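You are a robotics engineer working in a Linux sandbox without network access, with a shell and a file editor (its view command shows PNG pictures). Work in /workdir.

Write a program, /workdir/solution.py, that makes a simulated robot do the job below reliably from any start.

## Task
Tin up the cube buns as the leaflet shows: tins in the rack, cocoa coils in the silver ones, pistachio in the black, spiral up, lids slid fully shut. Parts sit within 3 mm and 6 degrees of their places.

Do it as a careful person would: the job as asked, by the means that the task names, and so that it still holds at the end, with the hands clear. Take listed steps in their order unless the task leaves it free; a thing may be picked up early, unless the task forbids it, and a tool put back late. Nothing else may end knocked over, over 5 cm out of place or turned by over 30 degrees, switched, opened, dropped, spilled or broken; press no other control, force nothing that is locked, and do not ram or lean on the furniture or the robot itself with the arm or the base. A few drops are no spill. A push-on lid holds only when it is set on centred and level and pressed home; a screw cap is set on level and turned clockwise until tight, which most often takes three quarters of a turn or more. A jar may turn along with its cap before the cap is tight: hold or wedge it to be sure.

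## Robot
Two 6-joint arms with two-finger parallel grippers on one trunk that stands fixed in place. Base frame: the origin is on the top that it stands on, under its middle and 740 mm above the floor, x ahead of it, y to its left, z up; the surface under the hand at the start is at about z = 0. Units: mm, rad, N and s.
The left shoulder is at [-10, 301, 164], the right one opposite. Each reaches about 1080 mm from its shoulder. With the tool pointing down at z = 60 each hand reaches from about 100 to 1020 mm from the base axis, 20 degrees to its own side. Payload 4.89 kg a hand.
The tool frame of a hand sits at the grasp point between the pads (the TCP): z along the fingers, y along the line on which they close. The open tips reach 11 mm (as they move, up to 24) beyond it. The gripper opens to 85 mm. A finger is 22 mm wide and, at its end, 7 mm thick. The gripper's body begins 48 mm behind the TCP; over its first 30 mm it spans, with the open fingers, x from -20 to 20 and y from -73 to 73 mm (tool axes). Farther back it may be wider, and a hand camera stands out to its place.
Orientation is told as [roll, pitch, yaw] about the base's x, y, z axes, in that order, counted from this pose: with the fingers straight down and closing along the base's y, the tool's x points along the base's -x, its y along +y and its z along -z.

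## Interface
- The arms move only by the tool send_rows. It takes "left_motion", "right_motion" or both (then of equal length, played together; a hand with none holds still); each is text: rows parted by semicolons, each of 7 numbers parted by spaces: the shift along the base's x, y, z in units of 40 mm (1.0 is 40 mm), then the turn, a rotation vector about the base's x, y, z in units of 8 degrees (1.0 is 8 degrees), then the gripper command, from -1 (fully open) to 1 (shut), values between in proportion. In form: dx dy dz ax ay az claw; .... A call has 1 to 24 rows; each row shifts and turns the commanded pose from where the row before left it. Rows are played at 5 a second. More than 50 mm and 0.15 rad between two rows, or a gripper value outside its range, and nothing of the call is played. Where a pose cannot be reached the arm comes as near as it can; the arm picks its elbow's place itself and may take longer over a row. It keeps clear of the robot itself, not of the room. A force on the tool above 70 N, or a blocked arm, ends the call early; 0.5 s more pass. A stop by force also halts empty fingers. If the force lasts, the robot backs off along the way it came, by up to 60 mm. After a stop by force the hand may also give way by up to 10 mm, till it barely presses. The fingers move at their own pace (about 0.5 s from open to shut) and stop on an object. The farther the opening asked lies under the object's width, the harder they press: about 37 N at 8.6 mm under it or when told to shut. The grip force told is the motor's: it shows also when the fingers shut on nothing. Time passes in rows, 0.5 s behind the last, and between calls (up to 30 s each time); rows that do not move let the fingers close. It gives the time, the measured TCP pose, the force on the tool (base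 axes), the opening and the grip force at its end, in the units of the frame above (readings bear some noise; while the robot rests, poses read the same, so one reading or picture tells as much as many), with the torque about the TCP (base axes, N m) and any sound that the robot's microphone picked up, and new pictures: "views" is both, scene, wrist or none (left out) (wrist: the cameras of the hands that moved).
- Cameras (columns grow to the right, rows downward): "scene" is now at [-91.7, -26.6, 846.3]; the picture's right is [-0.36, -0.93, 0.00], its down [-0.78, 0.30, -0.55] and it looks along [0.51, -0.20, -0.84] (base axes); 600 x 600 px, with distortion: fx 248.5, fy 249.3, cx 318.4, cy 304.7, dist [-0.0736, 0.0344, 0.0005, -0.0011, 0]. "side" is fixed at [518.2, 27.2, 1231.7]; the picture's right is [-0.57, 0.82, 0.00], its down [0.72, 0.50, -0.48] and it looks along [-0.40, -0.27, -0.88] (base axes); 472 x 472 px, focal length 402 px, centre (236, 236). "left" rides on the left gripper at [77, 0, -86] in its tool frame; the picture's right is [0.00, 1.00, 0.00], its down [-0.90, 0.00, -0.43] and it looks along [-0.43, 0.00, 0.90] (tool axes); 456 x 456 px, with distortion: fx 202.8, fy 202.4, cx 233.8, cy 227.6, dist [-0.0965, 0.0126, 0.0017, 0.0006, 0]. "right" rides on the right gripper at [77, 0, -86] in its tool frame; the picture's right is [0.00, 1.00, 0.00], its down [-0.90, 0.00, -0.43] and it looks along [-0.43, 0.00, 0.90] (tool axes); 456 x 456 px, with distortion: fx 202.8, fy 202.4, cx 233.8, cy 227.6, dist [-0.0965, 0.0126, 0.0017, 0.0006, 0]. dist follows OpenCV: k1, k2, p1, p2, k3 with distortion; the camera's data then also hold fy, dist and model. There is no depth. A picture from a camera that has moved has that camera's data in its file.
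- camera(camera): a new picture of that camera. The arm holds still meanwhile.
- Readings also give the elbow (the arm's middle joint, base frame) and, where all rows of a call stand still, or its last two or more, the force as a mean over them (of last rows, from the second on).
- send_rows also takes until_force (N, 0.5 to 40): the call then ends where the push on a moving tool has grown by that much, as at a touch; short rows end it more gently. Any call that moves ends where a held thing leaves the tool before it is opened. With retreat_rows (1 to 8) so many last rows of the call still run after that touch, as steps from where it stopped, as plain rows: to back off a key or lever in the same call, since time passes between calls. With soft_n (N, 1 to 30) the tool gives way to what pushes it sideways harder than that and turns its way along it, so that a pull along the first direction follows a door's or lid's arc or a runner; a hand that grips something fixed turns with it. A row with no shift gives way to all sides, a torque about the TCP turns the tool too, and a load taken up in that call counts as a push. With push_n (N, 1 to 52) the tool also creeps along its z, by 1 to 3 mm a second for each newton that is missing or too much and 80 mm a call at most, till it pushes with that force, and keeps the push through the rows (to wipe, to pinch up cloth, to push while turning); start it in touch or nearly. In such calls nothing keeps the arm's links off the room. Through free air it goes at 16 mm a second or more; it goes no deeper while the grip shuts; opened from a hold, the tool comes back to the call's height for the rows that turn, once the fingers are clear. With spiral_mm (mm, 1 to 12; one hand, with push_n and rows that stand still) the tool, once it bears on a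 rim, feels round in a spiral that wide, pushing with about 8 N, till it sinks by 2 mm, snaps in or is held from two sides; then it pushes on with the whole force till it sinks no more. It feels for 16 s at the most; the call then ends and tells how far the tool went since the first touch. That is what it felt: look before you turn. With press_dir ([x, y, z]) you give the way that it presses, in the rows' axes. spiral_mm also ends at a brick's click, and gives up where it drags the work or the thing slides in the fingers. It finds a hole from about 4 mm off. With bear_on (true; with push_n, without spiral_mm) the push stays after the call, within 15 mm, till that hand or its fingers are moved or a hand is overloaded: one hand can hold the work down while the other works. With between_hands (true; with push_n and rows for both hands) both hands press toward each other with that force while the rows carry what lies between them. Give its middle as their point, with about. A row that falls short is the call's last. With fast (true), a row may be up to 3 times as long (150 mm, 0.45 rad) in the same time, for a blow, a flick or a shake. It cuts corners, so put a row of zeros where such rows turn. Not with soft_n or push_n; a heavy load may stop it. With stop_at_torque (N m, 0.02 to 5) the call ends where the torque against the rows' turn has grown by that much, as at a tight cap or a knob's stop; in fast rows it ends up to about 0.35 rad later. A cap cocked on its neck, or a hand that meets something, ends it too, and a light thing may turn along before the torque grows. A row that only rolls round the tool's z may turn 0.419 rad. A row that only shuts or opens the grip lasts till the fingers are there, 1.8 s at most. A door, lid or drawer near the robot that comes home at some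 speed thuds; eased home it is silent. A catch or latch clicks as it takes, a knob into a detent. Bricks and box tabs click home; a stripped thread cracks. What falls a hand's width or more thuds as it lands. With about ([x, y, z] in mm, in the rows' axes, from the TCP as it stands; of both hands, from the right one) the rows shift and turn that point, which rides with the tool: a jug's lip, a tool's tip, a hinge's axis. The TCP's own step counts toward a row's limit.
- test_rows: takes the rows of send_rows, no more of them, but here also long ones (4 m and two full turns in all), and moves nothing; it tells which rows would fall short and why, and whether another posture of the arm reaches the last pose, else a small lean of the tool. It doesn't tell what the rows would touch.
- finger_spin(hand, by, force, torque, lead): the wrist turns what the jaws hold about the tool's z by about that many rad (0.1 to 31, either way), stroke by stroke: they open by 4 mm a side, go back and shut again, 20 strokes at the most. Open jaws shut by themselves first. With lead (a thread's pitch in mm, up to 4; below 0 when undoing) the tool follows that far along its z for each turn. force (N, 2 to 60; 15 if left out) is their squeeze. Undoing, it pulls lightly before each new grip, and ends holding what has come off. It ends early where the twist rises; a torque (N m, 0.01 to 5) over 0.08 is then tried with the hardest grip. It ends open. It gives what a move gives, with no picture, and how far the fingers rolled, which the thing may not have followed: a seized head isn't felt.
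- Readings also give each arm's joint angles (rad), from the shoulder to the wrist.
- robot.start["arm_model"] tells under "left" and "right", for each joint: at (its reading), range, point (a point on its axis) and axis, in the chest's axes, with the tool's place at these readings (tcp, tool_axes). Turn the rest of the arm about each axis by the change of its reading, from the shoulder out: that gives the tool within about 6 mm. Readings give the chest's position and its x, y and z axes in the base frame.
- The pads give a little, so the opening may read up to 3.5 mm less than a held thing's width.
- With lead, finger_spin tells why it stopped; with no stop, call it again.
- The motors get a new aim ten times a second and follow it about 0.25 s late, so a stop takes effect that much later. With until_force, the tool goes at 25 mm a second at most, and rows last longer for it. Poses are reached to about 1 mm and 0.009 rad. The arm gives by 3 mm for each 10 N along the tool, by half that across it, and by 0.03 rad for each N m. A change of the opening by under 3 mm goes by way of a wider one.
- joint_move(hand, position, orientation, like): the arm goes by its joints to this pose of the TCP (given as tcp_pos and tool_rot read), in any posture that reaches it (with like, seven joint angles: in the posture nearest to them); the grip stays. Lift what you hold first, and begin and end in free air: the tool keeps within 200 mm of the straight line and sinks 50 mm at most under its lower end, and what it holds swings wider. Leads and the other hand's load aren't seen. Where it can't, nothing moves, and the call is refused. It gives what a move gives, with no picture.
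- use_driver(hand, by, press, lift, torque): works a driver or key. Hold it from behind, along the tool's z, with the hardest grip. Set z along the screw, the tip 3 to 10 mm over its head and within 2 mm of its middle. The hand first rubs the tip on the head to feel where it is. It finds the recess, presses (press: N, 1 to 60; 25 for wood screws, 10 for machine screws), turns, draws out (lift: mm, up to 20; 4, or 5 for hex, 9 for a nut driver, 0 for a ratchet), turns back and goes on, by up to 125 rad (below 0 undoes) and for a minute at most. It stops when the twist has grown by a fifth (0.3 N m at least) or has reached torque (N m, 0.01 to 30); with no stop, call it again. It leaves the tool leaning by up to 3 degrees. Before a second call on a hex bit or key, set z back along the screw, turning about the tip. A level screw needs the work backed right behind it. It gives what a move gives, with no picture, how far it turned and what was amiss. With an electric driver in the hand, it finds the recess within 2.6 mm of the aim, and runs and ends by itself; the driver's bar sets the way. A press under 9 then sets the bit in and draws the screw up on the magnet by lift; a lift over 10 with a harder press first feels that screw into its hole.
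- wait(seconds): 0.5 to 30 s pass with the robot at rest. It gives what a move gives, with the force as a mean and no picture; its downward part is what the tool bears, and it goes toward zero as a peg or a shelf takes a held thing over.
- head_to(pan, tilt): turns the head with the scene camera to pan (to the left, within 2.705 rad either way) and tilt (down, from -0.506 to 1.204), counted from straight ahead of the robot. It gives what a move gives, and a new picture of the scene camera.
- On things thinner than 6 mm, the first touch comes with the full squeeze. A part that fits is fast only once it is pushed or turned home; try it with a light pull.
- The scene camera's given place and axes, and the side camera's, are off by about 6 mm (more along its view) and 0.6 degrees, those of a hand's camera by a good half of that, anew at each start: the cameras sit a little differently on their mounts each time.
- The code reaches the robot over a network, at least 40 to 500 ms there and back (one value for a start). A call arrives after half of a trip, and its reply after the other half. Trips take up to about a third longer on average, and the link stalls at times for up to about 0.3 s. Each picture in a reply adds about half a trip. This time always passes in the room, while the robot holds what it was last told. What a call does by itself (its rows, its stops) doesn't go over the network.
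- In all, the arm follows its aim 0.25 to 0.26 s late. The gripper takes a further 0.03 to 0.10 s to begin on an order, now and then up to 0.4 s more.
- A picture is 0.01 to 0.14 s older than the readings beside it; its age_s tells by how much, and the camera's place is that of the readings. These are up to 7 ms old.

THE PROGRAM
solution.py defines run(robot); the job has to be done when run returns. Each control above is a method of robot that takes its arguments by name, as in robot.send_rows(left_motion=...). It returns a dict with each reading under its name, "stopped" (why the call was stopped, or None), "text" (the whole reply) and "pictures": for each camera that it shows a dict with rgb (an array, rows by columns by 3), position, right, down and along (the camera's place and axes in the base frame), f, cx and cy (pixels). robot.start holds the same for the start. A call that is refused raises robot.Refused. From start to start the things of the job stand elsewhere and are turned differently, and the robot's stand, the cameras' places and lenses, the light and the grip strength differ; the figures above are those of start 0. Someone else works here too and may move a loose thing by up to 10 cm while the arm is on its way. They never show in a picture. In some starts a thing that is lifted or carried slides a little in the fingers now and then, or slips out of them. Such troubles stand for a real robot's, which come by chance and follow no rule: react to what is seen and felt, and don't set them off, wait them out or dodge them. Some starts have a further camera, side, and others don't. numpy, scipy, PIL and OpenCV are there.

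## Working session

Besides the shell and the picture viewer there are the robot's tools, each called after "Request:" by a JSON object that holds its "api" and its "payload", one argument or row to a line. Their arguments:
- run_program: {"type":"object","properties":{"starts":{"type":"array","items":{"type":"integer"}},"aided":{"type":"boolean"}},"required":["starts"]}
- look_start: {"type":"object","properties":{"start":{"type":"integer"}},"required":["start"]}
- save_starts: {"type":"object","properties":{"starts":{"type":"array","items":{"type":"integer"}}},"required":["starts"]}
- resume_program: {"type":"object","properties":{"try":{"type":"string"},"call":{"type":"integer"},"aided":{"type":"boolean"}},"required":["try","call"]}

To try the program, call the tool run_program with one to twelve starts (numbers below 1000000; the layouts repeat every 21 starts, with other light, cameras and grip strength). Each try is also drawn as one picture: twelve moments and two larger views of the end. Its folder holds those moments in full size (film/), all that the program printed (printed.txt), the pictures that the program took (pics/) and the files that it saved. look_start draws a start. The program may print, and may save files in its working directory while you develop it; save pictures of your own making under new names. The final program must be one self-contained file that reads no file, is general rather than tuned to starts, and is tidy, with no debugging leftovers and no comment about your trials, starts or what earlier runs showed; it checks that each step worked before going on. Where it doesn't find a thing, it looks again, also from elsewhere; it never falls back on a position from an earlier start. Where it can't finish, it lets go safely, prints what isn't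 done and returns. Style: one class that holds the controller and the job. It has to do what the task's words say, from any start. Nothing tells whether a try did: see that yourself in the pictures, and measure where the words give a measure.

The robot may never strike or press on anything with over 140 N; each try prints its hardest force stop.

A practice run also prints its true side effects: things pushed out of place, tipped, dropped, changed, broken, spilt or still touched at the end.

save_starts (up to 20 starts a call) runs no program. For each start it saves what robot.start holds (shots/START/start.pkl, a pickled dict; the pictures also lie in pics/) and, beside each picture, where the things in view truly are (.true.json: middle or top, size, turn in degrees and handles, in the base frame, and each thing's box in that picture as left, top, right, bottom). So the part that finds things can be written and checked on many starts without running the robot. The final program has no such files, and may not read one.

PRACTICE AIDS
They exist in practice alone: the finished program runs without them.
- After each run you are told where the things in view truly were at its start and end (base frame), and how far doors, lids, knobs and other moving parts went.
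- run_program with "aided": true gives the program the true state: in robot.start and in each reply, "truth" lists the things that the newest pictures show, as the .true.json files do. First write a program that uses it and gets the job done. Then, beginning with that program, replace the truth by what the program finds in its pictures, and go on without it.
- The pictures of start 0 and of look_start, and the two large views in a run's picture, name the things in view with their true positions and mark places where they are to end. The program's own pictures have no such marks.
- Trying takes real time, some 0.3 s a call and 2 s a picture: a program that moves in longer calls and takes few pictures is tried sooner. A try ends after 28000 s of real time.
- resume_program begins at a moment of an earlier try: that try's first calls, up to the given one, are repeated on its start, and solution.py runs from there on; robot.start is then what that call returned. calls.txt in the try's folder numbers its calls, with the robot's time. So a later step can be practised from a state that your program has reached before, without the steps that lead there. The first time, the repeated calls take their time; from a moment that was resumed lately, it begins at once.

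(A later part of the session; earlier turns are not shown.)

```bash
cd /workdir; sed -n 1,520p buns.py
```

```text
"""Tin up the cube buns: four tins into the rack, a dough coil into each, and a lid slid onto each.

All things are found by fitting edge models to the pictures of the hand cameras, which are
calibrated on the rack first. Poses are 4 x 4 matrices in the base frame, in mm; angles are in degrees.
"""
from contextlib import suppress
from itertools import product
from types import SimpleNamespace as Record

import cv2
import numpy as np
from scipy.ndimage import maximum_filter, maximum_filter1d, uniform_filter1d
from scipy.spatial.transform import Rotation


def at(x=0.0, y=0.0, z=0.0, yaw=0.0):
    c, s = np.cos(np.radians(yaw)), np.sin(np.radians(yaw))
    return np.array([[c, -s, 0, x], [s, c, 0, y], [0, 0, 1, z], [0, 0, 0, 1.0]])


def turned(x=0.0, y=0.0, z=0.0):
    pose = np.eye(4)
    pose[:3, :3] = cv2.Rodrigues(np.radians([x, y, z]).astype(float))[0]
    return pose


def at_height(pose, z):
    return at(z=z - pose[2, 3]) @ pose


def apply(pose, points):
    return np.asarray(points) @ pose[:3, :3].T + pose[:3, 3]


def inverse(pose):
    return np.linalg.inv(pose)


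def size(vectors):
    return np.linalg.norm(vectors, axis=-1)


def wrap(angle, period=360.0):
    return (angle + period / 2) % period - period / 2


def split(pose):
    """Lean (a level rotation vector) and yaw of a pose."""
    x, y, z = pose[:3, 2]
    towards = np.arctan2(y, x)
    lean = np.degrees(np.arctan2(np.hypot(x, y), z)) * np.array([-np.sin(towards), np.cos(towards), 0])
    flat = turned(*-lean) @ pose
    return lean, np.degrees(np.arctan2(flat[1, 0], flat[0, 0]))


def tilt(pose):
    return np.degrees(np.arccos(np.clip(pose[2, 2], -1, 1)))


def change(start, end):
    """Shift and rotation vector from one pose to another."""
    return end[:3, 3] - start[:3, 3], Rotation.from_matrix(end[:3, :3] @ start[:3, :3].T).as_rotvec(degrees=True)


def about(point, turn):
    return at(*point) @ turn @ at(*-np.asarray(point))


def corners(*boxes):
    return np.array([corner for box in boxes for corner in product(*zip(*box))], float)


def ring(z, *quadrant, x=0.0, y=0.0):
    """Closed level outline, mirrored from the corners of one quadrant."""
    half = list(quadrant) + [(-a, b) for a, b in quadrant[::-1]]
    return [(x + a, y + b, z) for a, b in half + [(-a, -b) for a, b in half] + half[:1]]


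def pieces(step, *lines):
    """Middles and half lengths of the short pieces that make up some polylines."""
    found = []
    for line in map(np.array, lines):
        for a, b in zip(line, line[1:]):
            count = int(round(size(b - a) / step))
            found += [(a + (b - a) * (k + 0.5) / count, (b - a) / count / 2) for k in range(count)]
    return np.array(found).transpose(1, 0, 2)


def walls(inner, outer, low, high, x=0.0, y=0.0):
    sides = ((inner, outer), (-outer, -inner))
    return ([((x + a, y - outer, low), (x + b, y + outer, high)) for a, b in sides]
            + [((x - outer, y + a, low), (x + outer, y + b, high)) for a, b in sides])


# The robot
HANDS = ("left", "right")
SIDE = {"left": 1, "right": -1}
DOWN = np.diag([-1.0, 1.0, -1.0, 1.0])
UP = np.array([0, 0, 1.0])
OPEN = 85.0
LOST = "the held thing left the tool"
WRIST, WRIST_LINK, WRIST_OFFSET, WRIST_RADIUS = 242.0, 100.0, 133.0, 62.0
SHOULDER = [((-58, -58, 0), (58, 58, 230)), ((0, -60, 104), (205, 60, 226))]
SURVEY = ((270, 720, 30), (450, 600, 0), (450, 380, 0), (450, 130, 0), (430, -120, 0), (330, -330, 0), (210, -130, 0), (210, 110, 0))
RACK_VIEWS = ((-90, 40, 90), (90, 40, 90), (60, 9, 0), (-60, 9, 180), (0, -10, 40), (0, -10, 140))
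ABOVE_ALL, NEAR_BASE = 310.0, 180.0

# The things. Sort 0 is silver or cocoa, sort 1 is black or pistachio; the slots take them in turn.
KINDS = ("tin", "coil", "lid")
SLOTS = [at(x, 9, 3) for x in (-132, -44, 44, 132)]
RIM, FLOOR, LID_FOOT, LID_START = 56.0, 4.0, 51.0, -49.0
POURING, LEAFLET_DEPTH = 125.0, 195.0
COIL_RADIUS, COIL_HEIGHT, COIL_SHOULDER, SPIRAL_PITCH, SPIRAL_HEIGHT = 21.2, 27.1, 4.2, 9.3, 26.4
MIDDLE = {"tin": (0, 0, 28), "coil": (0, 0, 13.5), "lid": (0, -4, 4), "rack": (0, 0, 12), "leaflet": (0, 0, 0)}
EDGES = {
    "tin": pieces(9, ring(56.1, (32, 20.3), (27, 27.7)), ring(56.1, (25.5, 23.5), (23.5, 25.5)), ring(5, (24.4, 24.4)),
                  ring(1.5, (27.9, 25.5), (25.5, 27.9))),
    "tin's corners": pieces(9, *([(x, y, 3), (x, y, 51)] for x, y in product((-27.7, 27.7), repeat=2))),
    "lid": pieces(8, ring(6.8, (34.9, 29), y=-2.5), [(-34.9, 26.5, 6.8), (-34.9, 31.8, 9.2), (34.9, 31.8, 9.2), (34.9, 26.5, 6.8)],
                  *([(x, -31.5, 0), (x, 23, 0)] for x in (-34.8, 34.8)), [(-16, -28.5, 7.6), (16, -28.5, 7.6)],
                  *([(-16, y, 7), (-16, y, 24.7), (16, y, 24.7), (16, y, 7)] for y in (-31.2, -28.7))),
    "rack": pieces(14, ring(3.3, (179.5, 46.5)), *(ring(z, (a, b), (b, a), x=slot[0, 3], y=slot[1, 3]) for slot in SLOTS
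                                                   for z, a, b in ((28.3, 31.1, 27), (3.3, 29.15, 26)))),
    "leaflet": pieces(25, ring(0, (210, 148.5), y=148.5)),
}
OPAQUE = {
    "tin": walls(25.8, 27.8, 1, 56) + [((-27, -27, 1), (27, 27, 4)), ((26, -22, 54), (32, 22, 56)), ((-32, -22, 54), (-26, 22, 56))],
    "coil": [((-19, -10, 0), (19, 10, 26)), ((-10, -19, 0), (10, 19, 26)), ((-15, -15, 0), (15, 15, 26))],
    "lid": [((-35, -31.5, 5), (35, 27, 6.8)), ((-16, -31.5, 5), (16, -28.5, 25)),
            ((33, -31.5, 0), (35, 23, 6)), ((-35, -31.5, 0), (-33, 23, 6))],
    "rack": [box for slot in SLOTS for box in walls(29.2, 31.1, 3, 28, *slot[:2, 3])],
}
BULK = {
    "tin": [((-32, -28, 0), (32, 28, 56))],
    "coil": [((-21, -9, 0), (21, 9, 27)), ((-9, -21, 0), (9, 21, 27)), ((-16, -16, 0), (16, 16, 27))],
    "lid": [((-35, -31.5, 0), (35, 31.5, 9)), ((-16, -31.5, 0), (16, -28.5, 25))],
    "rack": [((-180, -47, 0), (180, 47, 3)), ((-164, -23, 0), (164, 41, 29))],
    "leaflet": [((-210, 0, -150), (210, 297, 0))],
    "wall": [((0, -2000, 0), (500, 2000, 2000))],
    "pole": [((-50, -48, 0), (48, 48, 55)), ((-110, -27, 92), (73, 27, 112)), ((-60, -25, 0), (15, 25, 500))],
    "base": [((-72, -45, 0), (72, 45, 60)), ((-45, -72, 0), (45, 72, 60)), ((-56, -56, 0), (56, 56, 230))],
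}
# The ways in which a thing can lie, the usual one first, each with the turns about the vertical to try.
RESTS = {
    "tin": [(at(), np.arange(0, 180, 7.5)), (turned(x=180), np.arange(0, 180, 7.5)),
            (turned(x=90), np.arange(0, 360, 7.5)), (turned(y=86), np.arange(0, 360, 7.5))],
    "coil": [(at(), [0]), (turned(x=90), np.arange(0, 180, 12))],
    "lid": [(at(), np.arange(0, 360, 7.5)), (turned(x=194), np.arange(0, 360, 7.5)), (turned(x=90), np.arange(0, 360, 7.5))],
    "rack": [(at(), np.arange(-120, -60, 1.5))],
    "leaflet": [(turned(x=63.1), np.arange(-110, -70, 1.0))],
}

# Fitting: the spread allowed along and about three axes, and the score of a believable fit.
FIXED = (0, 0, 0, 0, 0, 0)
SLIDING = (20, 20, 0, 0, 0, 20)
SHIFTING = (20, 20, 20, 0, 0, 0)
LEVEL = (20, 20, 20, 0, 0, 20)
FREE = (20, 20, 10, 10, 10, 20)
SLIPPING = (6, 1, 6, 0, 0, 0)
SWINGING = (6, 1, 6, 0, 8, 0.5)
MOUNT_PLAY = (3, 3, 6, 0.4, 0.4, 0.4)
GOOD = 0.62
CELL = 2.5


def edges(kind, pose, eye):
    """Edge pieces, in its own frame, of a thing seen from a point."""
    if kind == "tin" and tilt(pose) > 30:
        return np.concatenate([EDGES["tin"], EDGES["tin's corners"]], axis=1)
    if kind != "coil":
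        return EDGES[kind]
    eye = apply(inverse(pose), eye)
    spread = np.arccos(min(1, COIL_RADIUS / (size(eye[:2]) + 1e-6)))
    angle = np.arctan2(eye[1], eye[0]) + np.r_[spread, -spread, (np.arange(24) + 0.5) * np.pi / 12]
    flanks, out = np.split(np.stack([np.cos(angle), np.sin(angle), 0 * angle], 1), [2])
    found = [(flank * COIL_RADIUS + UP * z, UP * 3.2) for flank in flanks for z in (7, 13.5, 20) if spread > 0.9]
    for sign, z in ((-1, COIL_SHOULDER), (1, COIL_HEIGHT - COIL_SHOULDER)):
        rise = -np.arctan((out @ eye - COIL_RADIUS) / (eye[2] - z + 1e-6))[:, None]
        middle = out * (COIL_RADIUS - COIL_SHOULDER * (1 - np.cos(rise))) + UP * (z + COIL_SHOULDER * np.sin(rise))
        keep = sign * rise[:, 0] > 0
        found += zip(middle[keep], 2.7 * np.cross(UP, out)[keep])
    return np.array(found).transpose(1, 0, 2)


def grounded(kind, pose):
    """The pose, raised or lowered till the thing touches the table."""
    return pose if kind == "leaflet" else at(z=-apply(pose, corners(*BULK[kind]))[:, 2].min()) @ pose


def centre(thing):
    return apply(thing.pose, MIDDLE[thing.kind])


def tip_reach(gap):
    return np.interp(gap, [0, 15, 34, 43, 56, 70, 85], [24, 24.6, 23.1, 22.3, 19.9, 16, 10.9])


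def finger_boxes(gap):
    """What hides the view of a hand's camera, in the tool frame."""
    tip = tip_reach(gap)
    return [((-22, -75, -75), (22, 75, -54))] + [
        np.sort([(-wide, side * (gap / 2 + inner), tip - far), (wide, side * (gap / 2 + outer), tip - near)], axis=0)
        for side in (-1, 1) for near, far, wide, inner, outer in ((-1, 38, 11.5, 0.5, 9), (20, 55, 13, 6, 19), (48, 75, 19, 4, 34))]


def hand_points(gap):
    """Points on the outside of the fingers, the gripper and its camera, in the tool frame."""
    tip = tip_reach(gap)
    fingers = [(x * wide, y * (gap / 2 + thick), tip - back) for x in (-1, 0, 1) for y in (-1, 1)
               for back, wide, thick in ((0, 11, 0), (0, 11, 8), (18, 11, 10), (34, 11, 17), (46, 18, 31), (70, 20, 33))]
    body = [(x, y, z) for x, y, _ in ring(0, (42, 17), (17, 42))[1:] for z in (-75, -130, -190)]
    return np.r_[fingers, body, corners(((60, -25, -115), (100, 25, -72)))]


class Baker:
    """Moves the arms, finds the things and does the job. A step that fails raises RuntimeError."""

    def __init__(self, robot):
        self.robot = robot
        self.read = robot.start
        chest = np.array(robot.start["chest position"][:2])
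        self.base = {hand: chest + robot.start["arm_model"][hand]["point"][0][:2] for hand in HANDS}
        self.aim = {hand: self.tool(hand) for hand in HANDS}
        self.gap = {hand: OPEN for hand in HANDS}
        self.parked = {hand: False for hand in HANDS}
        self.rig = {hand: inverse(self.frame(robot.start["pictures"][hand])) @ self.tool(hand) for hand in HANDS}
        self.mount = {hand: at() for hand in HANDS}
        self.sharpness = {hand: 0.55 for hand in HANDS}
        self.hand = HANDS[0]
        self.wall = Record(kind="wall", pose=at(x=650), slot=None)
        self.things = [self.wall, Record(kind="pole", pose=at(), slot=None)]
        self.things += [Record(kind="base", pose=at(*self.base[hand]), slot=None) for hand in HANDS]
        self.rack = None
        self.rack_score = 0.45
        self.rack_lost = False
        self.askew = set()
        self.searches = dict.fromkeys(KINDS, 0)
        self.spots = []
        self.spoiled = []
        self.illusions = []
        self.safe_x = 400.0

    # ---------------------------------------------------------------- Moving

    def tool(self, hand):
        pose = at(*self.read[hand + "_tcp_pos"])
        pose[:3, :3] = Rotation.from_euler("xyz", self.read[hand + "_tool_rot"]).as_matrix()
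        return pose @ DOWN

    def width(self):
        return self.read[self.hand + "_gripper_width"]

    def bearing(self, hand, pose):
        """Direction of the arm and distance of its wrist from its base."""
        x, y = apply(pose, (0, 0, -WRIST))[:2] - self.base[hand]
        radius = np.hypot(x, y)
        return np.degrees(np.arctan2(y, x) + SIDE[hand] * np.arcsin(min(1, WRIST_OFFSET / radius))), radius

    def roll(self, hand, pose):
        return wrap(split(pose @ DOWN)[1] - self.bearing(hand, pose)[0])

    def posed(self, place, lean=(0, 0, 0), roll=0.0):
        pose = at(*place) @ turned(*lean)
        return pose @ at(yaw=self.bearing(self.hand, pose @ DOWN)[0] + roll) @ DOWN

    def rows(self, path, step, turn):
        rows, claw = [], 1 - 2 * self.gap[self.hand] / OPEN
        for start, end in zip([self.aim[self.hand]] + path, path):
            shift, spin = change(start, end)
            count = int(max(1, np.ceil(size(shift) / step), np.ceil(size(spin) / turn)))
            rows += [" ".join(f"{value:.5f}" for value in (*shift / count / 40, *spin / count / 8, claw))] * count
        return rows

    def follow(self, *path, gap=None, step=48.0, rest=0, **guard):
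        """Move the working hand through the poses; returns why the move ended early, if it did."""
        hand, path = self.hand, list(path) or [self.aim[self.hand]]
        if gap is not None:
            self.gap[hand] = float(np.clip(gap, 0, OPEN))
        rows = self.rows(path + path[-1:] * rest, step, 8.3)
        self.parked[hand] = False
        for first in range(0, len(rows), 24):
            self.read = self.robot.send_rows(**{hand + "_motion": ";".join(rows[first:first + 24])}, **guard)
            why = self.read["stopped"] or next((key for key in self.read if "out of reach" in key), None)
            if why or "push_n" in guard:
                self.aim[hand] = self.tool(hand)
                if why and LOST in why:
                    raise RuntimeError(LOST)
                return why
        shift, spin = change(path[-1], self.tool(hand))
        trust = 1.0 if size(shift) > 12 else 0.25
        self.aim[hand] = at(*shift * trust) @ about(path[-1][:3, 3], turned(*spin * trust)) @ path[-1]
        return "the hand fell short" if size(shift) > 12 else None

    def go(self, *path, **how):
        why = self.follow(*path, **how)
        if why:
            raise RuntimeError(why)

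    def shift(self, x=0.0, y=0.0, z=0.0, **how):
        return self.follow(at(x, y, z) @ self.aim[self.hand], **how)

    def settle(self, *path, within=0.8):
        """Bring the measured pose, not just the aim, to the end of a path; a touch ends it."""
        why = self.follow(*path, until_force=7)
        for _ in range(4):
            miss = change(self.tool(self.hand), path[-1])[0]
            if why or size(miss) < within:
                break
            why = self.shift(*0.7 * miss, until_force=7)
        return why

    def ascent(self, pose, height):
        """Poses from a pose up to a height: straight up, but outward where the arm would meet its own base."""
        rise, out = max(0, height - pose[2, 3]), pose[:2, 3] - self.base[self.hand]
        extra = min(NEAR_BASE - size(out), rise - 30)
        return [at(z=30) @ pose, at(*out / size(out) * extra, rise) @ pose] if extra > 0 else [at(z=rise) @ pose]

    def rise(self, height):
        """Lift the hand; where the robot's own body is in the way, it steps aside first."""
        start = self.aim[self.hand]
        for distance, yaw in [(0, 0), *product((25, 60), range(0, 360, 45))]:
            aside = at(*distance * at(yaw=yaw)[:2, 0]) @ start
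            path = self.ascent(aside, height)
            clear = not distance or self.room(apply(aside, hand_points(self.width()))).min() > 5
            if clear and self.possible([aside, at(z=(path[-1] - aside)[2, 3] / 3) @ aside] + path[-1:]):
                with suppress(RuntimeError):
                    if distance:
                        self.follow(aside, until_force=6)
                    self.follow(*path)
                return

    def track(self, start, end):
        """Way-points in the plane that bend round the arms' bases and the camera's pole."""
        along = np.linspace(0, size(end - start), int(size(end - start) / 10) + 2)
        points = np.linspace(start, end, len(along))
        for middle, radius in [(self.base[h], 300 if h == self.hand else 220) for h in HANDS] + [(np.zeros(2), 190)]:
            far = size(points - middle) + 1e-6
            wanted = np.minimum(radius, np.minimum(far[0] + along, far[-1] + along[-1] - along))
            points = middle + (points - middle) * (np.maximum(far, wanted) / far)[:, None]
        return points

    def drawn_in(self, pose):
        """The pose, drawn back till hand and wrist can pass the leaflets."""
        front = max(pose[0, 3], apply(pose, (0, 0, -WRIST))[0] - 60)
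        return pose if pose[2, 3] > ABOVE_ALL - 10 else at(x=min(0, self.safe_x - front)) @ pose

    def route(self, goal, height):
        """Poses up to the height, across in front of the leaflets and down to the goal; higher where a load tilts."""
        hand, start = self.hand, self.aim[self.hand]
        path, descent = self.ascent(start, height), self.ascent(goal, height)[::-1]
        shift, turn = change(path[-1], descent[0])
        if size(shift) > 130 or size(turn) > 20:
            a, b = self.drawn_in(path[-1]), self.drawn_in(descent[0])
            path.append(a)
            points = self.track(a[:2, 3], b[:2, 3])
            along = np.r_[0, np.cumsum(size(np.diff(points, axis=0)) + 1e-6)]
            leans, rolls = [split(pose @ DOWN)[0] for pose in (a, b)], [self.roll(hand, pose) for pose in (a, b)]
            swing = np.hypot(rolls[1] - rolls[0] + self.bearing(hand, b)[0] - self.bearing(hand, a)[0], size(leans[1] - leans[0]))
            for t in np.linspace(0, 1, int(max(along[-1] / 44, swing / 7.5)) + 2)[1:]:
                place = [np.interp(t * along[-1], along, points[:, k]) for k in (0, 1)] + [a[2, 3] + t * (b[2, 3] - a[2, 3])]
                pose = self.posed(place, leans[0] + t * (leans[1] - leans[0]), rolls[0] + t * (rolls[1] - rolls[0]))
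                dip = min(tilt(pose @ inverse(a)), tilt(pose @ inverse(b)), 45)
                path.append(at(z=dip) @ pose)
        path += descent + [goal]
        return [pose for pose, before in zip(path, [start] + path) if not np.allclose(pose, before, atol=1e-3)] or [goal]

    def travel(self, goal, height=0.0, **how):
        """Go to a pose in free air; where the arm cuts a bend short, go on from there."""
        for skipped in range(4):
            why = self.follow(*self.route(goal, height)[skipped:] or [goal], **how)
            if not why or self.read["stopped"] or size(self.read[self.hand + "_contact_force"]) > 10:
                break
        if why:
            raise RuntimeError(why)

    def possible(self, poses):
        """Whether the robot says that the working hand can get to all these poses."""
        with suppress(self.robot.Refused):
            reply = self.robot.test_rows(**{self.hand + "_motion": ";".join(self.rows(poses, 4000, 180))})
            return "fall short" not in reply["text"]
        return False

    def reachable(self, goal, height=0.0):
        """Whether the working hand can get to a pose from the height over it, with some play to all sides."""
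        *between, top = self.ascent(goal, height)
        path = self.route(top, height)
        path = [path[i] for i in np.unique(np.linspace(0, len(path) - 1, 11).round().astype(int))]
        middle = between[0] if between else at(z=(top - goal)[2, 3] / 2) @ goal
        return self.possible(path + [at(x, y, z) @ pose for pose, z in ((top, 4), (middle, 0), (goal, -4))
                                     for x, y in ((8, 0), (0, 8), (-8, 0), (0, -8))])

    def swung(self, angle):
        return self.posed((*self.base[self.hand] + 380 * at(yaw=SIDE[self.hand] * angle)[:2, 0], ABOVE_ALL + 20))

    def use(self, hand):
        """Swing the other arm round to the back and this one to the front."""
        self.hand = other = HANDS[hand == "left"]
        if not self.parked[other]:
            x, y = self.aim[other][:2, 3] - self.base[other]
            angle = np.clip(np.degrees(np.arctan2(SIDE[other] * y, x)), -40, 146)
            self.travel(self.swung(angle), 110, gap=OPEN)
            self.go(*map(self.swung, np.linspace(angle, 146, int((146 - angle) / 7) + 2)[1:]))
            self.parked[other] = True
        self.hand = hand
        if self.parked[hand]:
            self.go(*map(self.swung, np.linspace(146, 0, 22)[1:]))

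    # ---------------------------------------------------------------- Seeing

    def frame(self, picture):
        frame = at(*picture["position"])
        frame[:3, :3] = Rotation.from_matrix(np.transpose([picture[axis] for axis in ("right", "down", "along")])).as_matrix()
        return frame

    def look(self):
        """A view from the working hand's camera."""
        picture = self.robot.camera(camera=self.hand)["pictures"][self.hand]
        frame, image = self.frame(picture), cv2.GaussianBlur(np.ascontiguousarray(picture["rgb"]), (0, 0), 0.6)
        shoulder = at(*self.base[self.hand], yaw=self.bearing(self.hand, self.tool(self.hand))[0] - 90 * SIDE[self.hand])
        view = Record(hand=self.hand, frame=frame, tool=frame @ self.rig[self.hand], image=image, fingers=finger_boxes(self.width()),
                      shoulder=shoulder,
                      focal=np.array([picture["f"], picture["fy"]]), centre=np.array([picture["cx"], picture["cy"]]),
                      dist=picture["dist"], table=np.median(image[:240:4, ::4], (0, 1)) + 4,
                      clear=np.pad(np.ones(np.subtract(image.shape[:2], 10), np.uint8), 5))
        for box in view.fingers:
            cv2.fillConvexPoly(view.clear, cv2.convexHull(self.pixels(view, apply(view.tool, corners(box))).round().astype(np.int32)), 0)
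        return view

    def camera(self, view):
        return view.frame @ self.mount[view.hand]

    def eye(self, view):
        return self.camera(view)[:3, 3]

    def pixels(self, view, points):
        local = apply(inverse(self.camera(view)).astype(points.dtype), points)
        x, y = (np.clip(local[..., k] / np.maximum(local[..., 2], 1), -3, 3) for k in (0, 1))
        k1, k2, p1, p2 = map(float, view.dist[:4])
        square = np.minimum(x * x + y * y, 3)
        scale = 1 + square * (k1 + square * k2) + 2 * (p1 * y + p2 * x)
        return np.stack([x * scale + p2 * square, y * scale + p1 * square], -1) * view.focal + view.centre

    def sample(self, picture, pixels):
        flat = pixels.reshape(-1, pixels.shape[-2], 2).astype(np.float32)
        return cv2.remap(picture, flat, None, cv2.INTER_LINEAR).reshape(pixels.shape[:-1] + picture.shape[2:])

    def unhidden(self, eye, points, pose, boxes):
        """Which points can be seen from the eye past the boxes of a thing in this pose."""
        back, boxes = inverse(pose), np.reshape(boxes, (-1, 2, 3))
        start = apply(back, points)[:, None]
        ray = apply(back, eye) - start + 1e-9
        a, b = (boxes[:, 0] + 0.3 - start) / ray, (boxes[:, 1] - 0.3 - start) / ray
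        return ~(np.maximum(np.minimum(a, b).max(-1), 0) < np.minimum(np.maximum(a, b).min(-1), 1)).any(1)

    def shows(self, view, points, thing):
        """Which of a thing's points a view shows."""
        pixels = self.pixels(view, points)
        keep = ((pixels > 5) & (pixels < np.subtract(view.image.shape[1::-1], 6))).all(1)
        near = [t for t in self.things if t is not thing and t.kind in OPAQUE
                and size((t.pose - thing.pose)[:2, 3]) < (220 if "rack" in (t.kind, thing.kind) else 110)]
        if thing.kind in OPAQUE and thing.kind != "coil":
            near.append(thing)
        for pose, boxes in [(view.tool, view.fingers), (view.shoulder, SHOULDER)] + [(t.pose, OPAQUE[t.kind]) for t in near]:
            if keep.any():
                keep[keep] = self.unhidden(self.eye(view), points[keep], pose, boxes)
        return keep

    def visible(self, thing, view):
        """The edge pieces of a thing that a view shows, in the base frame."""
        middle, half = edges(thing.kind, thing.pose, self.eye(view))
        middle, half = apply(thing.pose, middle), half @ thing.pose[:3, :3].T
        keep = self.shows(view, middle, thing) & (size(self.pixels(view, middle + half) - self.pixels(view, middle - half)) > 1.5)
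        return middle[keep], half[keep]

    def contrasts(self, view, middle, half, reach, by_hue):
        """Offsets and strengths of the picture's edges across some edge pieces, and the pixels that they move for each mm."""
        line = self.pixels(view, middle[:, None] + half[:, None] * np.linspace(-0.8, 0.8, 5)[:, None])
        across = (line[:, -1] - line[:, 0])[:, ::-1] * (1, -1)
        across /= size(across)[:, None]
        slope = np.einsum("nij,nj->ni", self.pixels(view, middle[:, None] + np.eye(3)) - line[:, 2:3], across)
        count = int(reach * size(slope).max() / 0.7) + 7
        steps = np.arange(-count, count + 1) * 0.7
        colour = self.sample(view.image, line[:, :, None] + across[:, None, None] * steps[:, None]).mean(1, dtype=np.float32)
        rise, around = np.gradient(colour, 0.7, axis=1), uniform_filter1d(colour, 7, axis=1) + 1
        if by_hue:
            rise = 1.7 * rise - around * ((rise * around).sum(2) / size(around) ** 2)[..., None]
        rise = size(rise)
        floor = 0.05 * (size(around) + 30) + 0.25 * maximum_filter1d(rise, 9, axis=1)
        left, here, right = rise[:, :-2], rise[:, 1:-1], rise[:, 2:]
        strength = ((here > left) & (here >= right)) * here ** 2 / (here ** 2 + floor[:, 1:-1] ** 2)
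        offset = steps[1:-1] + 0.35 * (right - left) / np.maximum(2 * here - left - right, 1e-6)
        best = np.argsort(-strength * np.exp(-(steps[1:-1] / steps[-1]) ** 2), axis=1)[:, :7]
        return np.take_along_axis(offset, best, 1), np.take_along_axis(strength, best, 1), slope

    def fit(self, group, views, play, reach=3.0, axes=at(), mount_play=FIXED):
        """Move a group of things as a whole till its edges lie on those in the views; returns how well they do.

        The edges may be off by the reach at first. With some play in the mounts, the cameras are calibrated too."""
        spread, total = np.array(play + mount_play * 2, float), np.zeros(18)
        for width in np.geomspace(reach, 1.0, 3):
            pivot = at(*centre(group[0]) - axes[:3, 3]) @ axes
            rows = []
            for view in views:
                middle, half = np.concatenate([self.visible(thing, view) for thing in group], axis=1)
                if len(middle) > 3:
                    offset, strength, slope = self.contrasts(view, middle, half, 2 * width, group[0].kind == "coil")
                    effect = np.zeros((len(middle), 3, 6))
                    for column, frame, sign in ((0, pivot, 1), (1 + HANDS.index(view.hand), self.camera(view), -1)):
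                        local = sign * slope @ frame[:3, :3]
                        effect[:, column] = np.c_[local, np.radians(np.cross(apply(inverse(frame), middle), local))]
                    rows.append((offset, strength, size(slope), effect.reshape(-1, 18) * spread,
                                 np.full(len(middle), self.sharpness[view.hand])))
            if not rows:
                return 0.0
            offset, strength, scale, effect, usual = map(np.concatenate, zip(*rows))
            step = np.zeros(18)
            for share in np.geomspace(0.7, 0.2, 8):
                blur = np.hypot(0.6, scale * width * share)
                match = strength * np.exp(-0.5 * ((offset - (effect @ step)[:, None]) / blur[:, None]) ** 2)
                weight = match.sum(1) / (match.sum(1) + 0.2) / (2 * blur) ** 2
```

```bash
cd /workdir; sed -n 520,940p buns.py
```

```text
                weight = match.sum(1) / (match.sum(1) + 0.2) / (2 * blur) ** 2
                target = (match * offset).sum(1) / (match.sum(1) + 1e-9)
                step = np.linalg.solve(effect.T * weight @ effect + np.eye(18), effect.T @ (weight * target) - total)
            total += step
            move, *mounts = (at(*twist[:3]) @ turned(*twist[3:]) for twist in (step * spread).reshape(3, 6))
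            for thing in group:
                thing.pose = pivot @ move @ inverse(pivot) @ thing.pose
            for hand, mount in zip(HANDS, mounts):
                self.mount[hand] = self.mount[hand] @ mount
        return match.max(1).sum() / (usual.sum() + 3)

    def fit_best(self, part, guesses, views, play, doubt, **how):
        """Fit a part from each guess and keep the result that is best when the doubt about its pose is counted."""
        results = []
        for part.pose in guesses:
            results.append((self.fit([part], views, play, **how), part.pose))
        score, part.pose = max(results, key=lambda result: result[0] - doubt(result[1]))
        return score

    def spiral(self, pose, view, span=6):
        """How clearly a view shows a spiral on top of a coil in this pose, and how far off its middle is."""
        x, y = np.mgrid[-16:16.1:0.5, -16:16.1:0.5]
        wave = (np.exp(1j * (2 * np.pi * np.hypot(x, y) / SPIRAL_PITCH + np.arctan2(y, x))) * (np.hypot(x, y) < 16)).astype(np.complex64)
        x, y = np.mgrid[-16 - span:16.1 + span:0.5, -16 - span:16.1 + span:0.5]
        pixels = self.pixels(view, apply(pose, np.dstack([x, y, 0 * x + SPIRAL_HEIGHT])))
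        top = np.log(self.sample(view.image, pixels).sum(2, dtype=np.float32) + 20)
        top = np.clip(top - cv2.GaussianBlur(top, (0, 0), 7), -0.3, 0.3)
        real, imaginary, power = (cv2.matchTemplate(a, b.copy(), cv2.TM_CCORR)
                                  for a, b in ((top, wave.real), (top, wave.imag), (top * top + 0.001, abs(wave))))
        match = np.dstack([real, imaginary]) / np.sqrt(power * abs(wave).sum() / 2)[..., None]
        match = cv2.resize(match, None, fx=5, fy=5, interpolation=cv2.INTER_CUBIC) @ (1, 1j)
        peak = np.unravel_index(abs(match).argmax(), match.shape)
        eccentric = 0.45 * np.exp(1j * (np.angle(match[peak]) - 0.45))
        return abs(match[peak]), np.array(peak) / 10 - 0.2 - span - (eccentric.real, eccentric.imag)

    def spirals(self, coil, pose, views):
        """The spiral's clearness and offset in each view that faces the coil's top."""
        top = apply(pose, [(0, 0, SPIRAL_HEIGHT)])
        return [self.spiral(pose, view) for view in views
                if (self.eye(view) - top[0]) @ pose[:3, 2] > 0.25 * size(self.eye(view) - top[0]) and self.shows(view, top, coil)[0]]

    def orient(self, coil, views):
        """Turn a coil's pose so that its top is where the views show the spiral, or away from a plain end."""
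        ends = [coil.pose, coil.pose @ about(MIDDLE["coil"], turned(x=180))]
        seen = [self.spirals(coil, pose, views) for pose in ends]
        end = int(np.argmax([max([clear for clear, _ in found], default=0.45) for found in seen]))
        coil.pose = ends[end]
        offsets = [offset for clear, offset in seen[end] if clear > 0.55]
        if offsets:
            x, y = np.degrees(np.mean(offsets, 0) / (SPIRAL_HEIGHT - MIDDLE["coil"][2]))
            coil.pose = coil.pose @ about(MIDDLE["coil"], turned(-y, x))

    def locate(self, part, views):
        """Fit a loose part freely; it is taken to be level, or on the table, where that fits about as well."""
        self.fit([part], views, FREE, 4)
        if part.kind == "coil":
            self.orient(part, views)
        level = about(centre(part), turned(*-split(part.pose)[0])) @ part.pose
        nearly_level = tilt(part.pose) < (7 if part.kind == "coil" else 10)
        options = [] if nearly_level and part.kind == "coil" else [(part.pose, SHIFTING, 0)]
        if nearly_level:
            options += [(level, LEVEL, 0.05)] + [(at_height(level, 0), SLIDING, 0.12)] * int(abs(level[2, 3]) < 4)
        results = []
        for part.pose, play, favour in options:
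            results.append((self.fit([part], views, play, 2), favour, part.pose))
        score, _, part.pose = max(results, key=lambda result: result[0] + result[1])
        return score

    def believable(self, part):
        """The score that a part's fit has to reach; pistachio dough stands out little from wood."""
        return GOOD * (0.8 if (part.kind, part.sort) == ("coil", 1) else 1)

    def tint(self, part, views):
        """The colour of a part's top against that of the table, as logarithms of red, green and blue."""
        spread, z = (4.0, RIM + 1) if part.kind == "tin" else (2.0, 20)
        points = apply(part.pose, [(x * spread, y * spread, z) for x, y in product(range(-5, 6), repeat=2)])
        colours = [np.log((self.sample(view.image, self.pixels(view, points)) + 4.0) / view.table)[self.shows(view, points, part)]
                   for view in views]
        return np.median(np.concatenate(colours + [np.zeros((1, 3))]), axis=0)

    def level_edges(self, views, z, low, shape):
        """Directions of the edges that the views agree on in a level plane, as doubled angles, and how well it was seen."""
        grid = np.dstack([*(np.indices(shape) * CELL + low[:, None, None]), np.full(shape, z)]).astype(np.float32)
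        field, count = np.zeros(shape + (2,), np.float32), np.full(shape, 0.25, np.float32)
        for view in views:
            eye = self.eye(view)
            span = 1.45 * (eye[2] - z)
            box = tuple(slice(*np.clip((eye[k] - low[k] + (-span, span)) / CELL, 0, shape[k]).astype(int)) for k in (0, 1))
            if min(grid[box].shape[:2]) > 3:
                pixels = self.pixels(view, grid[box])
                flat = self.sample(view.image, pixels).astype(np.float32)
                a, b = (cv2.Sobel(flat, -1, k, 1 - k, scale=0.125) for k in (0, 1))
                aa, bb, ab, light = (np.einsum("ijk,ijk->ij", *pair) for pair in ((a, a), (b, b), (a, b), (flat, flat)))
                weight = self.sample(view.clear, pixels) * np.clip(2.5 - 2.5 * size(grid[box][..., :2] - eye[:2]) / span, 0, 1)
                field[box] += np.dstack([bb - aa, -2 * ab]) * (weight / (aa + bb + (0.06 * (np.sqrt(light) + 30)) ** 2))[..., None]
                count[box] += weight
        return cv2.GaussianBlur(field / count[..., None], (0, 0), 0.7).transpose(2, 0, 1).copy(), count

    def candidates(self, kind, rests, views, low, high, count):
        """For each way to lie, the poses between two corners in which a thing's top edges fit the views best."""
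        margin = 90 if kind in ("rack", "leaflet") else 25
        low, inner = np.array(low, float), (np.subtract(high, low) / CELL).astype(int)
        planes, found = {}, []
        for rest, yaws in rests:
            eye = (0.1, 0.1, 900)
            middle, half = edges(kind, rest, eye)
            middle, half = apply(rest, middle), half @ rest[:3, :3].T
            keep = self.unhidden(eye, middle, rest, OPAQUE.get(kind, []) * (kind != "coil"))
            keep &= (abs(half[:, 2]) < 0.5 * size(half)) & (middle[:, 2] < 150)
            middle, half, levels = middle[keep], half[keep], (middle[keep, 2] / 4).round() * 4
            for z in set(levels) - set(planes):
                planes[z] = self.level_edges(views, z, low - margin * CELL, tuple(inner + 2 * margin))[0]
            best, turn = np.full(inner, -1, np.float32), np.zeros(inner)
            for yaw in yaws:
                score = np.zeros(inner, np.float32)
                cells = (apply(at(yaw=yaw), middle)[:, :2] / CELL).round().astype(int) + margin
                for (i, j), z, angle in zip(cells, levels, 2 * (np.arctan2(half[:, 1], half[:, 0]) + np.radians(yaw))):
                    for plane, share in zip(planes[z], (np.cos(angle), np.sin(angle))):
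                        cv2.scaleAdd(plane[i:i + inner[0], j:j + inner[1]], share / len(middle), score, score)
                turn[score > best] = yaw
                best = np.maximum(best, score)
            peaks = sorted(map(tuple, np.argwhere((best == maximum_filter(best, 15)) & (best > 0.1))), key=lambda peak: -best[peak])
            poses = (at(*low + np.multiply(peak, CELL), yaw=turn[peak]) @ rest for peak in peaks[:40])
            found += [pose for pose in poses if kind not in KINDS or self.vacant(kind, pose)][:count]
        return found

    # ---------------------------------------------------------------- Knowing where things are

    def parts(self, kind):
        return [thing for thing in self.things if thing.kind == kind]

    def filling(self, kind, slot):
        return next((part for part in self.parts(kind) if part.slot == slot), None)

    def forget(self, part):
        self.things = [thing for thing in self.things if thing is not part]

    def room(self, points, skip=()):
        """Distances from the points to the nearest thing but those skipped; negative inside one."""
        boxes = [(t.pose, *box) for t in self.things if not any(t is s for s in skip) for box in BULK[t.kind]]
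        poses, low, high = map(np.array, zip(*boxes))
        local = (np.asarray(points) - poses[:, None, :3, 3]) @ poses[:, :3, :3]
        out = np.maximum(low[:, None] - local, local - high[:, None])
        return (size(np.maximum(out, 0)) + np.minimum(out.max(2), 0)).min(0)

    def vacant(self, kind, pose):
        """Whether a part could lie like this without being inside something known."""
        return self.room(apply(pose, 0.7 * corners(*BULK[kind]) + 0.3 * np.array(MIDDLE[kind]))).min() > 0 \
            and self.room([apply(pose, MIDDLE[kind])])[0] > 0

    def nearest(self, views, point, count=6):
        return sorted(views, key=lambda view: size((self.eye(view) - point)[:2]))[:count]

    def look_from(self, poses, height=0.0, count=None):
        """Views from those of the poses that the working hand can get to and that offer a new viewpoint."""
        views = []
        for pose in poses:
            eye = (pose @ inverse(self.rig[self.hand]))[:3, 3]
            wanted = len(views) != count and all(size(eye - self.eye(view)) > 25 for view in views)
            if wanted and np.isfinite(self.strain(self.hand, pose, OPEN, (), 12)) and self.reachable(pose, height):
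                self.travel(pose, height, gap=OPEN)
                views.append(self.look())
        return views

    def look_round(self, point, height, offsets, count):
        """Views with a point at these offsets from the hand, which is turned as little as need be."""
        roll = self.roll(self.hand, self.aim[self.hand])
        rolls = sorted((roll, 0, 60, -60, 130, -130), key=lambda other: abs(other - roll))
        turns = [self.aim[self.hand]] if tilt(self.aim[self.hand] @ DOWN) < 20 else []
        poses = []
        for turn, (x, y) in product(turns + [self.posed((*point[:2], height), roll=roll) for roll in rolls], offsets):
            ahead = at(*point[:2], height, split(turn @ DOWN)[1]) @ at(x, y)
            poses.append(at(*ahead[:3, 3] - turn[:3, 3]) @ turn)
        return self.look_from(poses, min(height, 140), count)

    def survey(self, hand, shift=0.0):
        self.use(hand)
        return self.look_from([at(x - shift, SIDE[hand] * (y - shift), ABOVE_ALL, SIDE[hand] * yaw) @ DOWN for x, y, yaw in SURVEY], ABOVE_ALL)

    def find_leaflets(self, views):
        """Leaflets stand before the back wall, at this station and the next ones; low moves keep in front of them."""
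        found = [Record(kind="leaflet", pose=pose, slot=None)
                 for pose in self.candidates("leaflet", RESTS["leaflet"], views, (380, -1100), (640, 1100), 20)]
        scores = [self.fit([leaflet], self.nearest(views, centre(leaflet), 8), SLIDING, 16) for leaflet in found]
        for score, leaflet in sorted(zip(scores, found), key=lambda pair: -pair[0]):
            if score > GOOD and all(size(centre(leaflet) - centre(other)) > 400 for other in self.parts("leaflet")):
                self.things.append(leaflet)
        if self.parts("leaflet"):
            self.safe_x = min(440, *(apply(t.pose, (x, 0, 0))[0] - 30 for t in self.parts("leaflet") for x in (-210, 210)))
            self.wall.pose = at(x=max(leaflet.pose[0, 3] for leaflet in self.parts("leaflet")) + LEAFLET_DEPTH)

    def assembly(self):
        return [self.rack] + [thing for thing in self.things if thing.slot is not None]

    def move_rack(self, pose):
        move = pose @ inverse(self.rack.pose)
        for thing in self.assembly():
            thing.pose = move @ thing.pose

    def find_rack(self, views):
        """Search the views for the rack and what is in it; returns whether it was found."""
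        results = []
        for pose in self.candidates("rack", RESTS["rack"], views, (40, -560), (450, 560), 4):
            if not self.rack:
                self.rack = Record(kind="rack", pose=pose, slot=None)
                self.things.append(self.rack)
            self.move_rack(pose)
            results.append((self.fit(self.assembly(), self.nearest(views, centre(self.rack)), SLIDING, 6), self.rack.pose))
        score, pose = max(results, key=lambda result: result[0], default=(0, None))
        if results:
            self.move_rack(pose)
        return score > 0.5

    def follow_rack(self, views, within=0.0):
        """Update the rack's place if it has shifted by more than so much; returns whether it is still about there."""
        if sum(len(self.visible(thing, view)[0]) for thing in self.assembly() for view in views) < 40:
            return True
        before = self.rack.pose
        score = self.fit(self.assembly(), views, (3, 3, 0, 0, 0, 1), 4)
        if score < self.rack_score or max(size(((self.rack.pose - before) @ slot)[:3, 3]) for slot in SLOTS) < within:
            self.move_rack(before)
        self.rack_lost = score < self.rack_score
        return not self.rack_lost

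    def look_at_rack(self, count=None):
        return self.look_from([self.rack.pose @ at(x, y, 140, yaw) @ DOWN for x, y, yaw in RACK_VIEWS], 140, count)

    def regain_rack(self):
        """Find the rack anew; if it had not moved after all, ask less of its looks from now on."""
        before = self.rack.pose
        if not self.find_rack(self.survey(self.hand)):
            self.move_rack(before)
        self.follow_rack(self.look_at_rack(3))
        if size(change(before, self.rack.pose)[0]) < 3:
            self.rack_score *= 0.8
        self.rack_lost = False

    def find_spots(self, views):
        """Bare places on the table where a part can be put down."""
        low = np.array([60.0, -520.0])
        field, seen = self.level_edges(views, 0, low, (160, 416))
        clutter = cv2.dilate(cv2.blur(np.hypot(*field), (5, 5)) + (seen < 1), cv2.getStructuringElement(cv2.MORPH_ELLIPSE, (45, 45)))
        for cell in sorted(product(range(24, 140, 6), range(24, 396, 6)), key=lambda cell: clutter[cell]):
            spot = low + np.multiply(cell, CELL)
            if clutter[cell] < 0.25 and all(size(spot - other) > 70 for other in self.spots):
                self.spots.append(spot)

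    def illusory(self, part, views):
        """Whether a part fits the views only by chance: sunk in the table, refuted twice, or made of the edges of other things."""
        if grounded(part.kind, part.pose)[2, 3] > part.pose[2, 3] + 6:
            return True
        if tilt(part.pose) > 30 and sum(size(centre(part) - point) < 20 for point in self.illusions) > 1:
            return True
        borrowed = []
        for view in views:
            mask = np.zeros_like(view.clear)
            for thing in [thing for thing in self.things if thing.kind in OPAQUE] + [part]:
                middle, half = self.visible(thing, view)
                lines = self.pixels(view, np.stack([middle - half, middle, middle + half], 1))
                if thing is not part:
                    cv2.polylines(mask, list(lines.round().astype(np.int32)), False, 1, 4)
                elif len(lines):
                    borrowed += list(self.sample(mask, lines).min(1))
        return np.mean(borrowed or [1]) > 0.45

    def discover(self, kind, views, low, high, rests, guesses=()):
        """Add the missing parts of a kind that the views show between two corners or near some guessed poses."""
        found = []
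        for pose in self.candidates(kind, rests, views, low, high, 9 - len(self.parts(kind))) + list(guesses):
            part = Record(kind=kind, pose=pose, slot=None, sort=None)
            near = self.nearest(views, centre(part))
            part.score = self.locate(part, near)
            part.evidence = (part.score - 0.5) * sum(len(self.visible(part, view)[0]) for view in near)
            red, green, blue = self.tint(part, near)
            part.light = (red + green + blue) / 3
            if kind == "coil":
                part.sort = int(green > red)
            coloured = kind != "coil" or 0.12 < green - red and blue < green or -0.6 < green - red < -0.22
            if part.score > self.believable(part) and coloured and not self.illusory(part, near):
                found.append(part)
        found = [part for part in found if not any(other.evidence > part.evidence and self.overlap(part, other) for other in found)]
        new, missing = [], [sort for sort in (0, 1) for _ in range(2 - sum(part.sort == sort for part in self.parts(kind)))]
        for part in sorted(found, key=lambda part: -part.score):
            others = self.parts(kind)
            if len(others) < 4 and not any(self.overlap(part, other) for other in others) \
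                    and (part.sort is None or sum(other.sort == part.sort for other in others) < 2):
                self.things.append(part)
                new.append(part)
        if kind == "tin":
            for sort, tin in zip(missing, sorted(new, key=lambda tin: -tin.light)):
                tin.sort = sort if len(new) == len(missing) else int(tin.light < -1.1)

    def overlap(self, part, other):
        return size((centre(part) - centre(other)) * (1, 1, 0.5)) < 28

    def rests(self, kind, *heights):
        return [(at(z=z) @ grounded(kind, about(MIDDLE[kind], turn)), yaws) for z in heights for turn, yaws in RESTS[kind]]

    def rack_guesses(self, kind, point):
        """Poses in which a tin or a lid that fell near a point may lie in or on its slot."""
        guesses = []
        for slot in self.open_slots(kind):
            seat = self.seat(kind, slot)
            if size(seat[:2, 3] - point[:2]) < 110 and kind == "tin":
                guesses += [seat, seat @ at(z=25)]
            elif size(seat[:2, 3] - point[:2]) < 110 and kind == "lid":
                guesses += [seat @ at(0, y, z) for y, z in product(range(0, 60, 6), (0, 5))]
        return guesses

    def seek(self, kind, point):
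        """Look for a part that isn't where it was: nearby first, then on and in the rack, then all over the table."""
        def missing():
            return len(self.parts(kind)) + len(self.askew) * (kind == "coil") < 4

        self.read = self.robot.wait(seconds=1)
        views = self.look_round(point, 180, ((0, 0), (120, 0), (50, 100), (50, -100)), 4)
        if not self.follow_rack(views, 1):
            self.regain_rack()
        self.discover(kind, views, point[:2] - 220, point[:2] + 220, self.rests(kind, 2), self.rack_guesses(kind, point))
        tins = sorted((tin for tin in self.parts("tin") if tin.slot is not None), key=lambda tin: size(centre(tin) - point))
        for tin in tins if kind == "coil" else ():
            if missing() and tin.slot not in self.askew and not self.filling("lid", tin.slot):
                self.bed(tin.slot)
        if missing():
            self.discover(kind, views, point[:2] - 150, point[:2] + 150, self.rests(kind, 12, 28, 42, 58))
        for hand in (self.hand, HANDS[self.hand == "left"]):
            if missing():
                self.discover(kind, self.survey(hand, 50), (-60, -850), (680, 850), self.rests(kind, 2))

    def explore(self):
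        """Find the rack, calibrate the cameras on it, and find everything else."""
        far, close = [], []
        for hand in HANDS:
            far += self.survey(hand)
            self.find_leaflets(far)
            if not close and not self.find_rack(far):
                far += self.survey(hand, 50)
                if not self.find_rack(far):
                    raise RuntimeError("the rack was not found")
            close += self.look_at_rack()
            for reach in (7, 2):
                self.fit([self.rack], far + close, SLIDING, reach, mount_play=MOUNT_PLAY)
            self.sharpness[hand] *= np.clip(self.fit([self.rack], [v for v in far + close if v.hand == hand], FIXED, 1), 0.6, 1.3)
        for kind in KINDS:
            self.discover(kind, far, (-60, -850), (680, 850), self.rests(kind, 2 * (kind == "coil"))[:1])
        self.find_spots(far)
        self.spots += [centre(part)[:2] for kind in KINDS for part in self.parts(kind) if abs(part.pose[2, 3]) < 1]

    # ---------------------------------------------------------------- Planning

    def grips(self, part):
        """Ways to hold an upright part: the tool's pose on it, the openings round it and a cost."""
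        if part.kind == "tin":
            holds = [(0, 32, (0, 180), 70, 56, 0), (0, 34, (90, 270), 76, 64, 70), (-27, 36, (0, 180), 16, 2, 60), (27, 36, (0, 180), 16, 2, 60)]
        elif part.kind == "coil":
            holds = [(0, 17, range(0, 360, 30), 58, 42, 0)]
        else:
            holds = [(-30, 9.5, (0, 180), 18, 3, 0), (0, 1.5, (90, 270), 80, 70, 50)]
        grips = []
        for (y, tips, yaws, wide, width, cost), lean in product(holds, (0, -15, 15, -30, 30, -45, 45, -60, 60)):
            sine, cosine, tip = np.sin(np.radians(lean)), np.cos(np.radians(lean)), tip_reach(width)
            extra = abs(lean) * (part.kind == "coil")
            z = tips - extra / 6 + tip * cosine + 11 * abs(sine)
            grips += [Record(pose=at(0, y, z, yaw) @ at(x=0.6 * tip * sine) @ DOWN @ turned(y=lean), wide=wide, width=width, play=2.5,
                             cost=cost + abs(lean) + extra + 60 * (abs(lean) > 45)) for yaw in yaws if width > 2 or abs(lean) < 40]
        return grips

    def strain(self, hand, pose, gap, skip, least=0.0):
        """Cost of a tool pose by reach, wrist roll and room; infinite where it won't do."""
        (bearing, radius), roll = self.bearing(hand, pose), abs(self.roll(hand, pose))
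        if not 150 < radius < 905 or roll > 168:
            return np.inf
        across = at(yaw=bearing)[:3, 1]
        link = np.cross(pose[:3, 2], across)
        wrist = apply(pose, (0, 0, -WRIST))
        joint = wrist - WRIST_LINK * link / size(link)
        points = np.r_[apply(pose, hand_points(gap)), [wrist, joint, joint + SIDE[hand] * WRIST_OFFSET * across]]
        bulge = np.r_[np.zeros(len(points) - 3), [WRIST_RADIUS] * 3]
        room = (self.room(points, skip) - bulge).min()
        if room < least or (points[:, 2] - 1.6 * bulge).min() < 1:
            return np.inf
        failures = sum(h == hand and size((old - pose)[:2, 3]) < 20 and abs(old - pose)[:3, :3].max() < 0.2 for h, old in self.spoiled)
        crowding = max(0, 260 - size(pose[:2, 3] - self.base[HANDS[hand == "left"]]))
        return (max(0, 290 - radius) / 3 + max(0, radius - 840) / 3 + max(0, roll - 110) / 4 + roll / 40 + crowding / 2
                + 4 * max(0, 8 - room) + 0.6 * max(0, 30 - room) + 40 * failures)

    def seat(self, kind, slot):
        """Pose in which a part arrives at a slot."""
        if kind == "tin":
            return self.rack.pose @ SLOTS[slot]
        return self.filling("tin", slot).pose @ (at(z=RIM - 15) if kind == "coil" else at(0, LID_START, LID_FOOT))

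    def plans(self, part, grips, goals, known):
        """Ways for either hand to carry a part to one of the goals: (pose, slot, turn in the slot, cost)."""
        plans = []
        for hand, grip in product(HANDS, grips):
            pick = part.pose @ grip.pose
            cost = grip.cost + self.strain(hand, pick, grip.wide, [part]) + 25 * (hand != self.hand)
            for goal, slot, spin, extra in goals if np.isfinite(cost) else ():
                place = goal @ at(yaw=spin) @ grip.pose
                key = hand, (place.round(1) + 0.0).tobytes()
                if key not in known:
                    skip = [part] + [thing for thing in self.things if slot is not None and thing.slot == slot]
                    known[key] = self.strain(hand, place, grip.width + 8, skip)
                if np.isfinite(known[key]):
                    plans.append(Record(part=part, hand=hand, grip=grip, pick=pick, place=place, goal=goal, slot=slot, spin=spin,
                                        cost=cost + known[key] + extra, held=inverse(grip.pose)))
        return plans

    def direct_plans(self, part, known):
        spins = {"tin": (0, 180), "coil": range(0, 360, 30), "lid": (0,)}[part.kind]
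        return self.plans(part, self.grips(part), [(self.seat(part.kind, slot), slot, spin, 0) for slot in self.open_slots(part.kind)
                                                   if part.sort in (None, slot % 2) for spin in spins], known)

    def table_goals(self, part, pose, count):
        """A part tilted as in the pose, set down with any turn on the free spots nearest to the rack or the part."""
        spots = [spot for spot in self.spots if self.room([(*spot, 20)], [part])[0] > 55]
        spots.sort(key=lambda spot: size(spot - centre(part)[:2]) + size(spot - centre(self.rack)[:2]))
        pose = grounded(part.kind, at(*-apply(pose, MIDDLE[part.kind])) @ pose)
        return [at(*spot, yaw=yaw) @ pose for spot in spots[:count] for yaw in range(0, 360, 30)]
```

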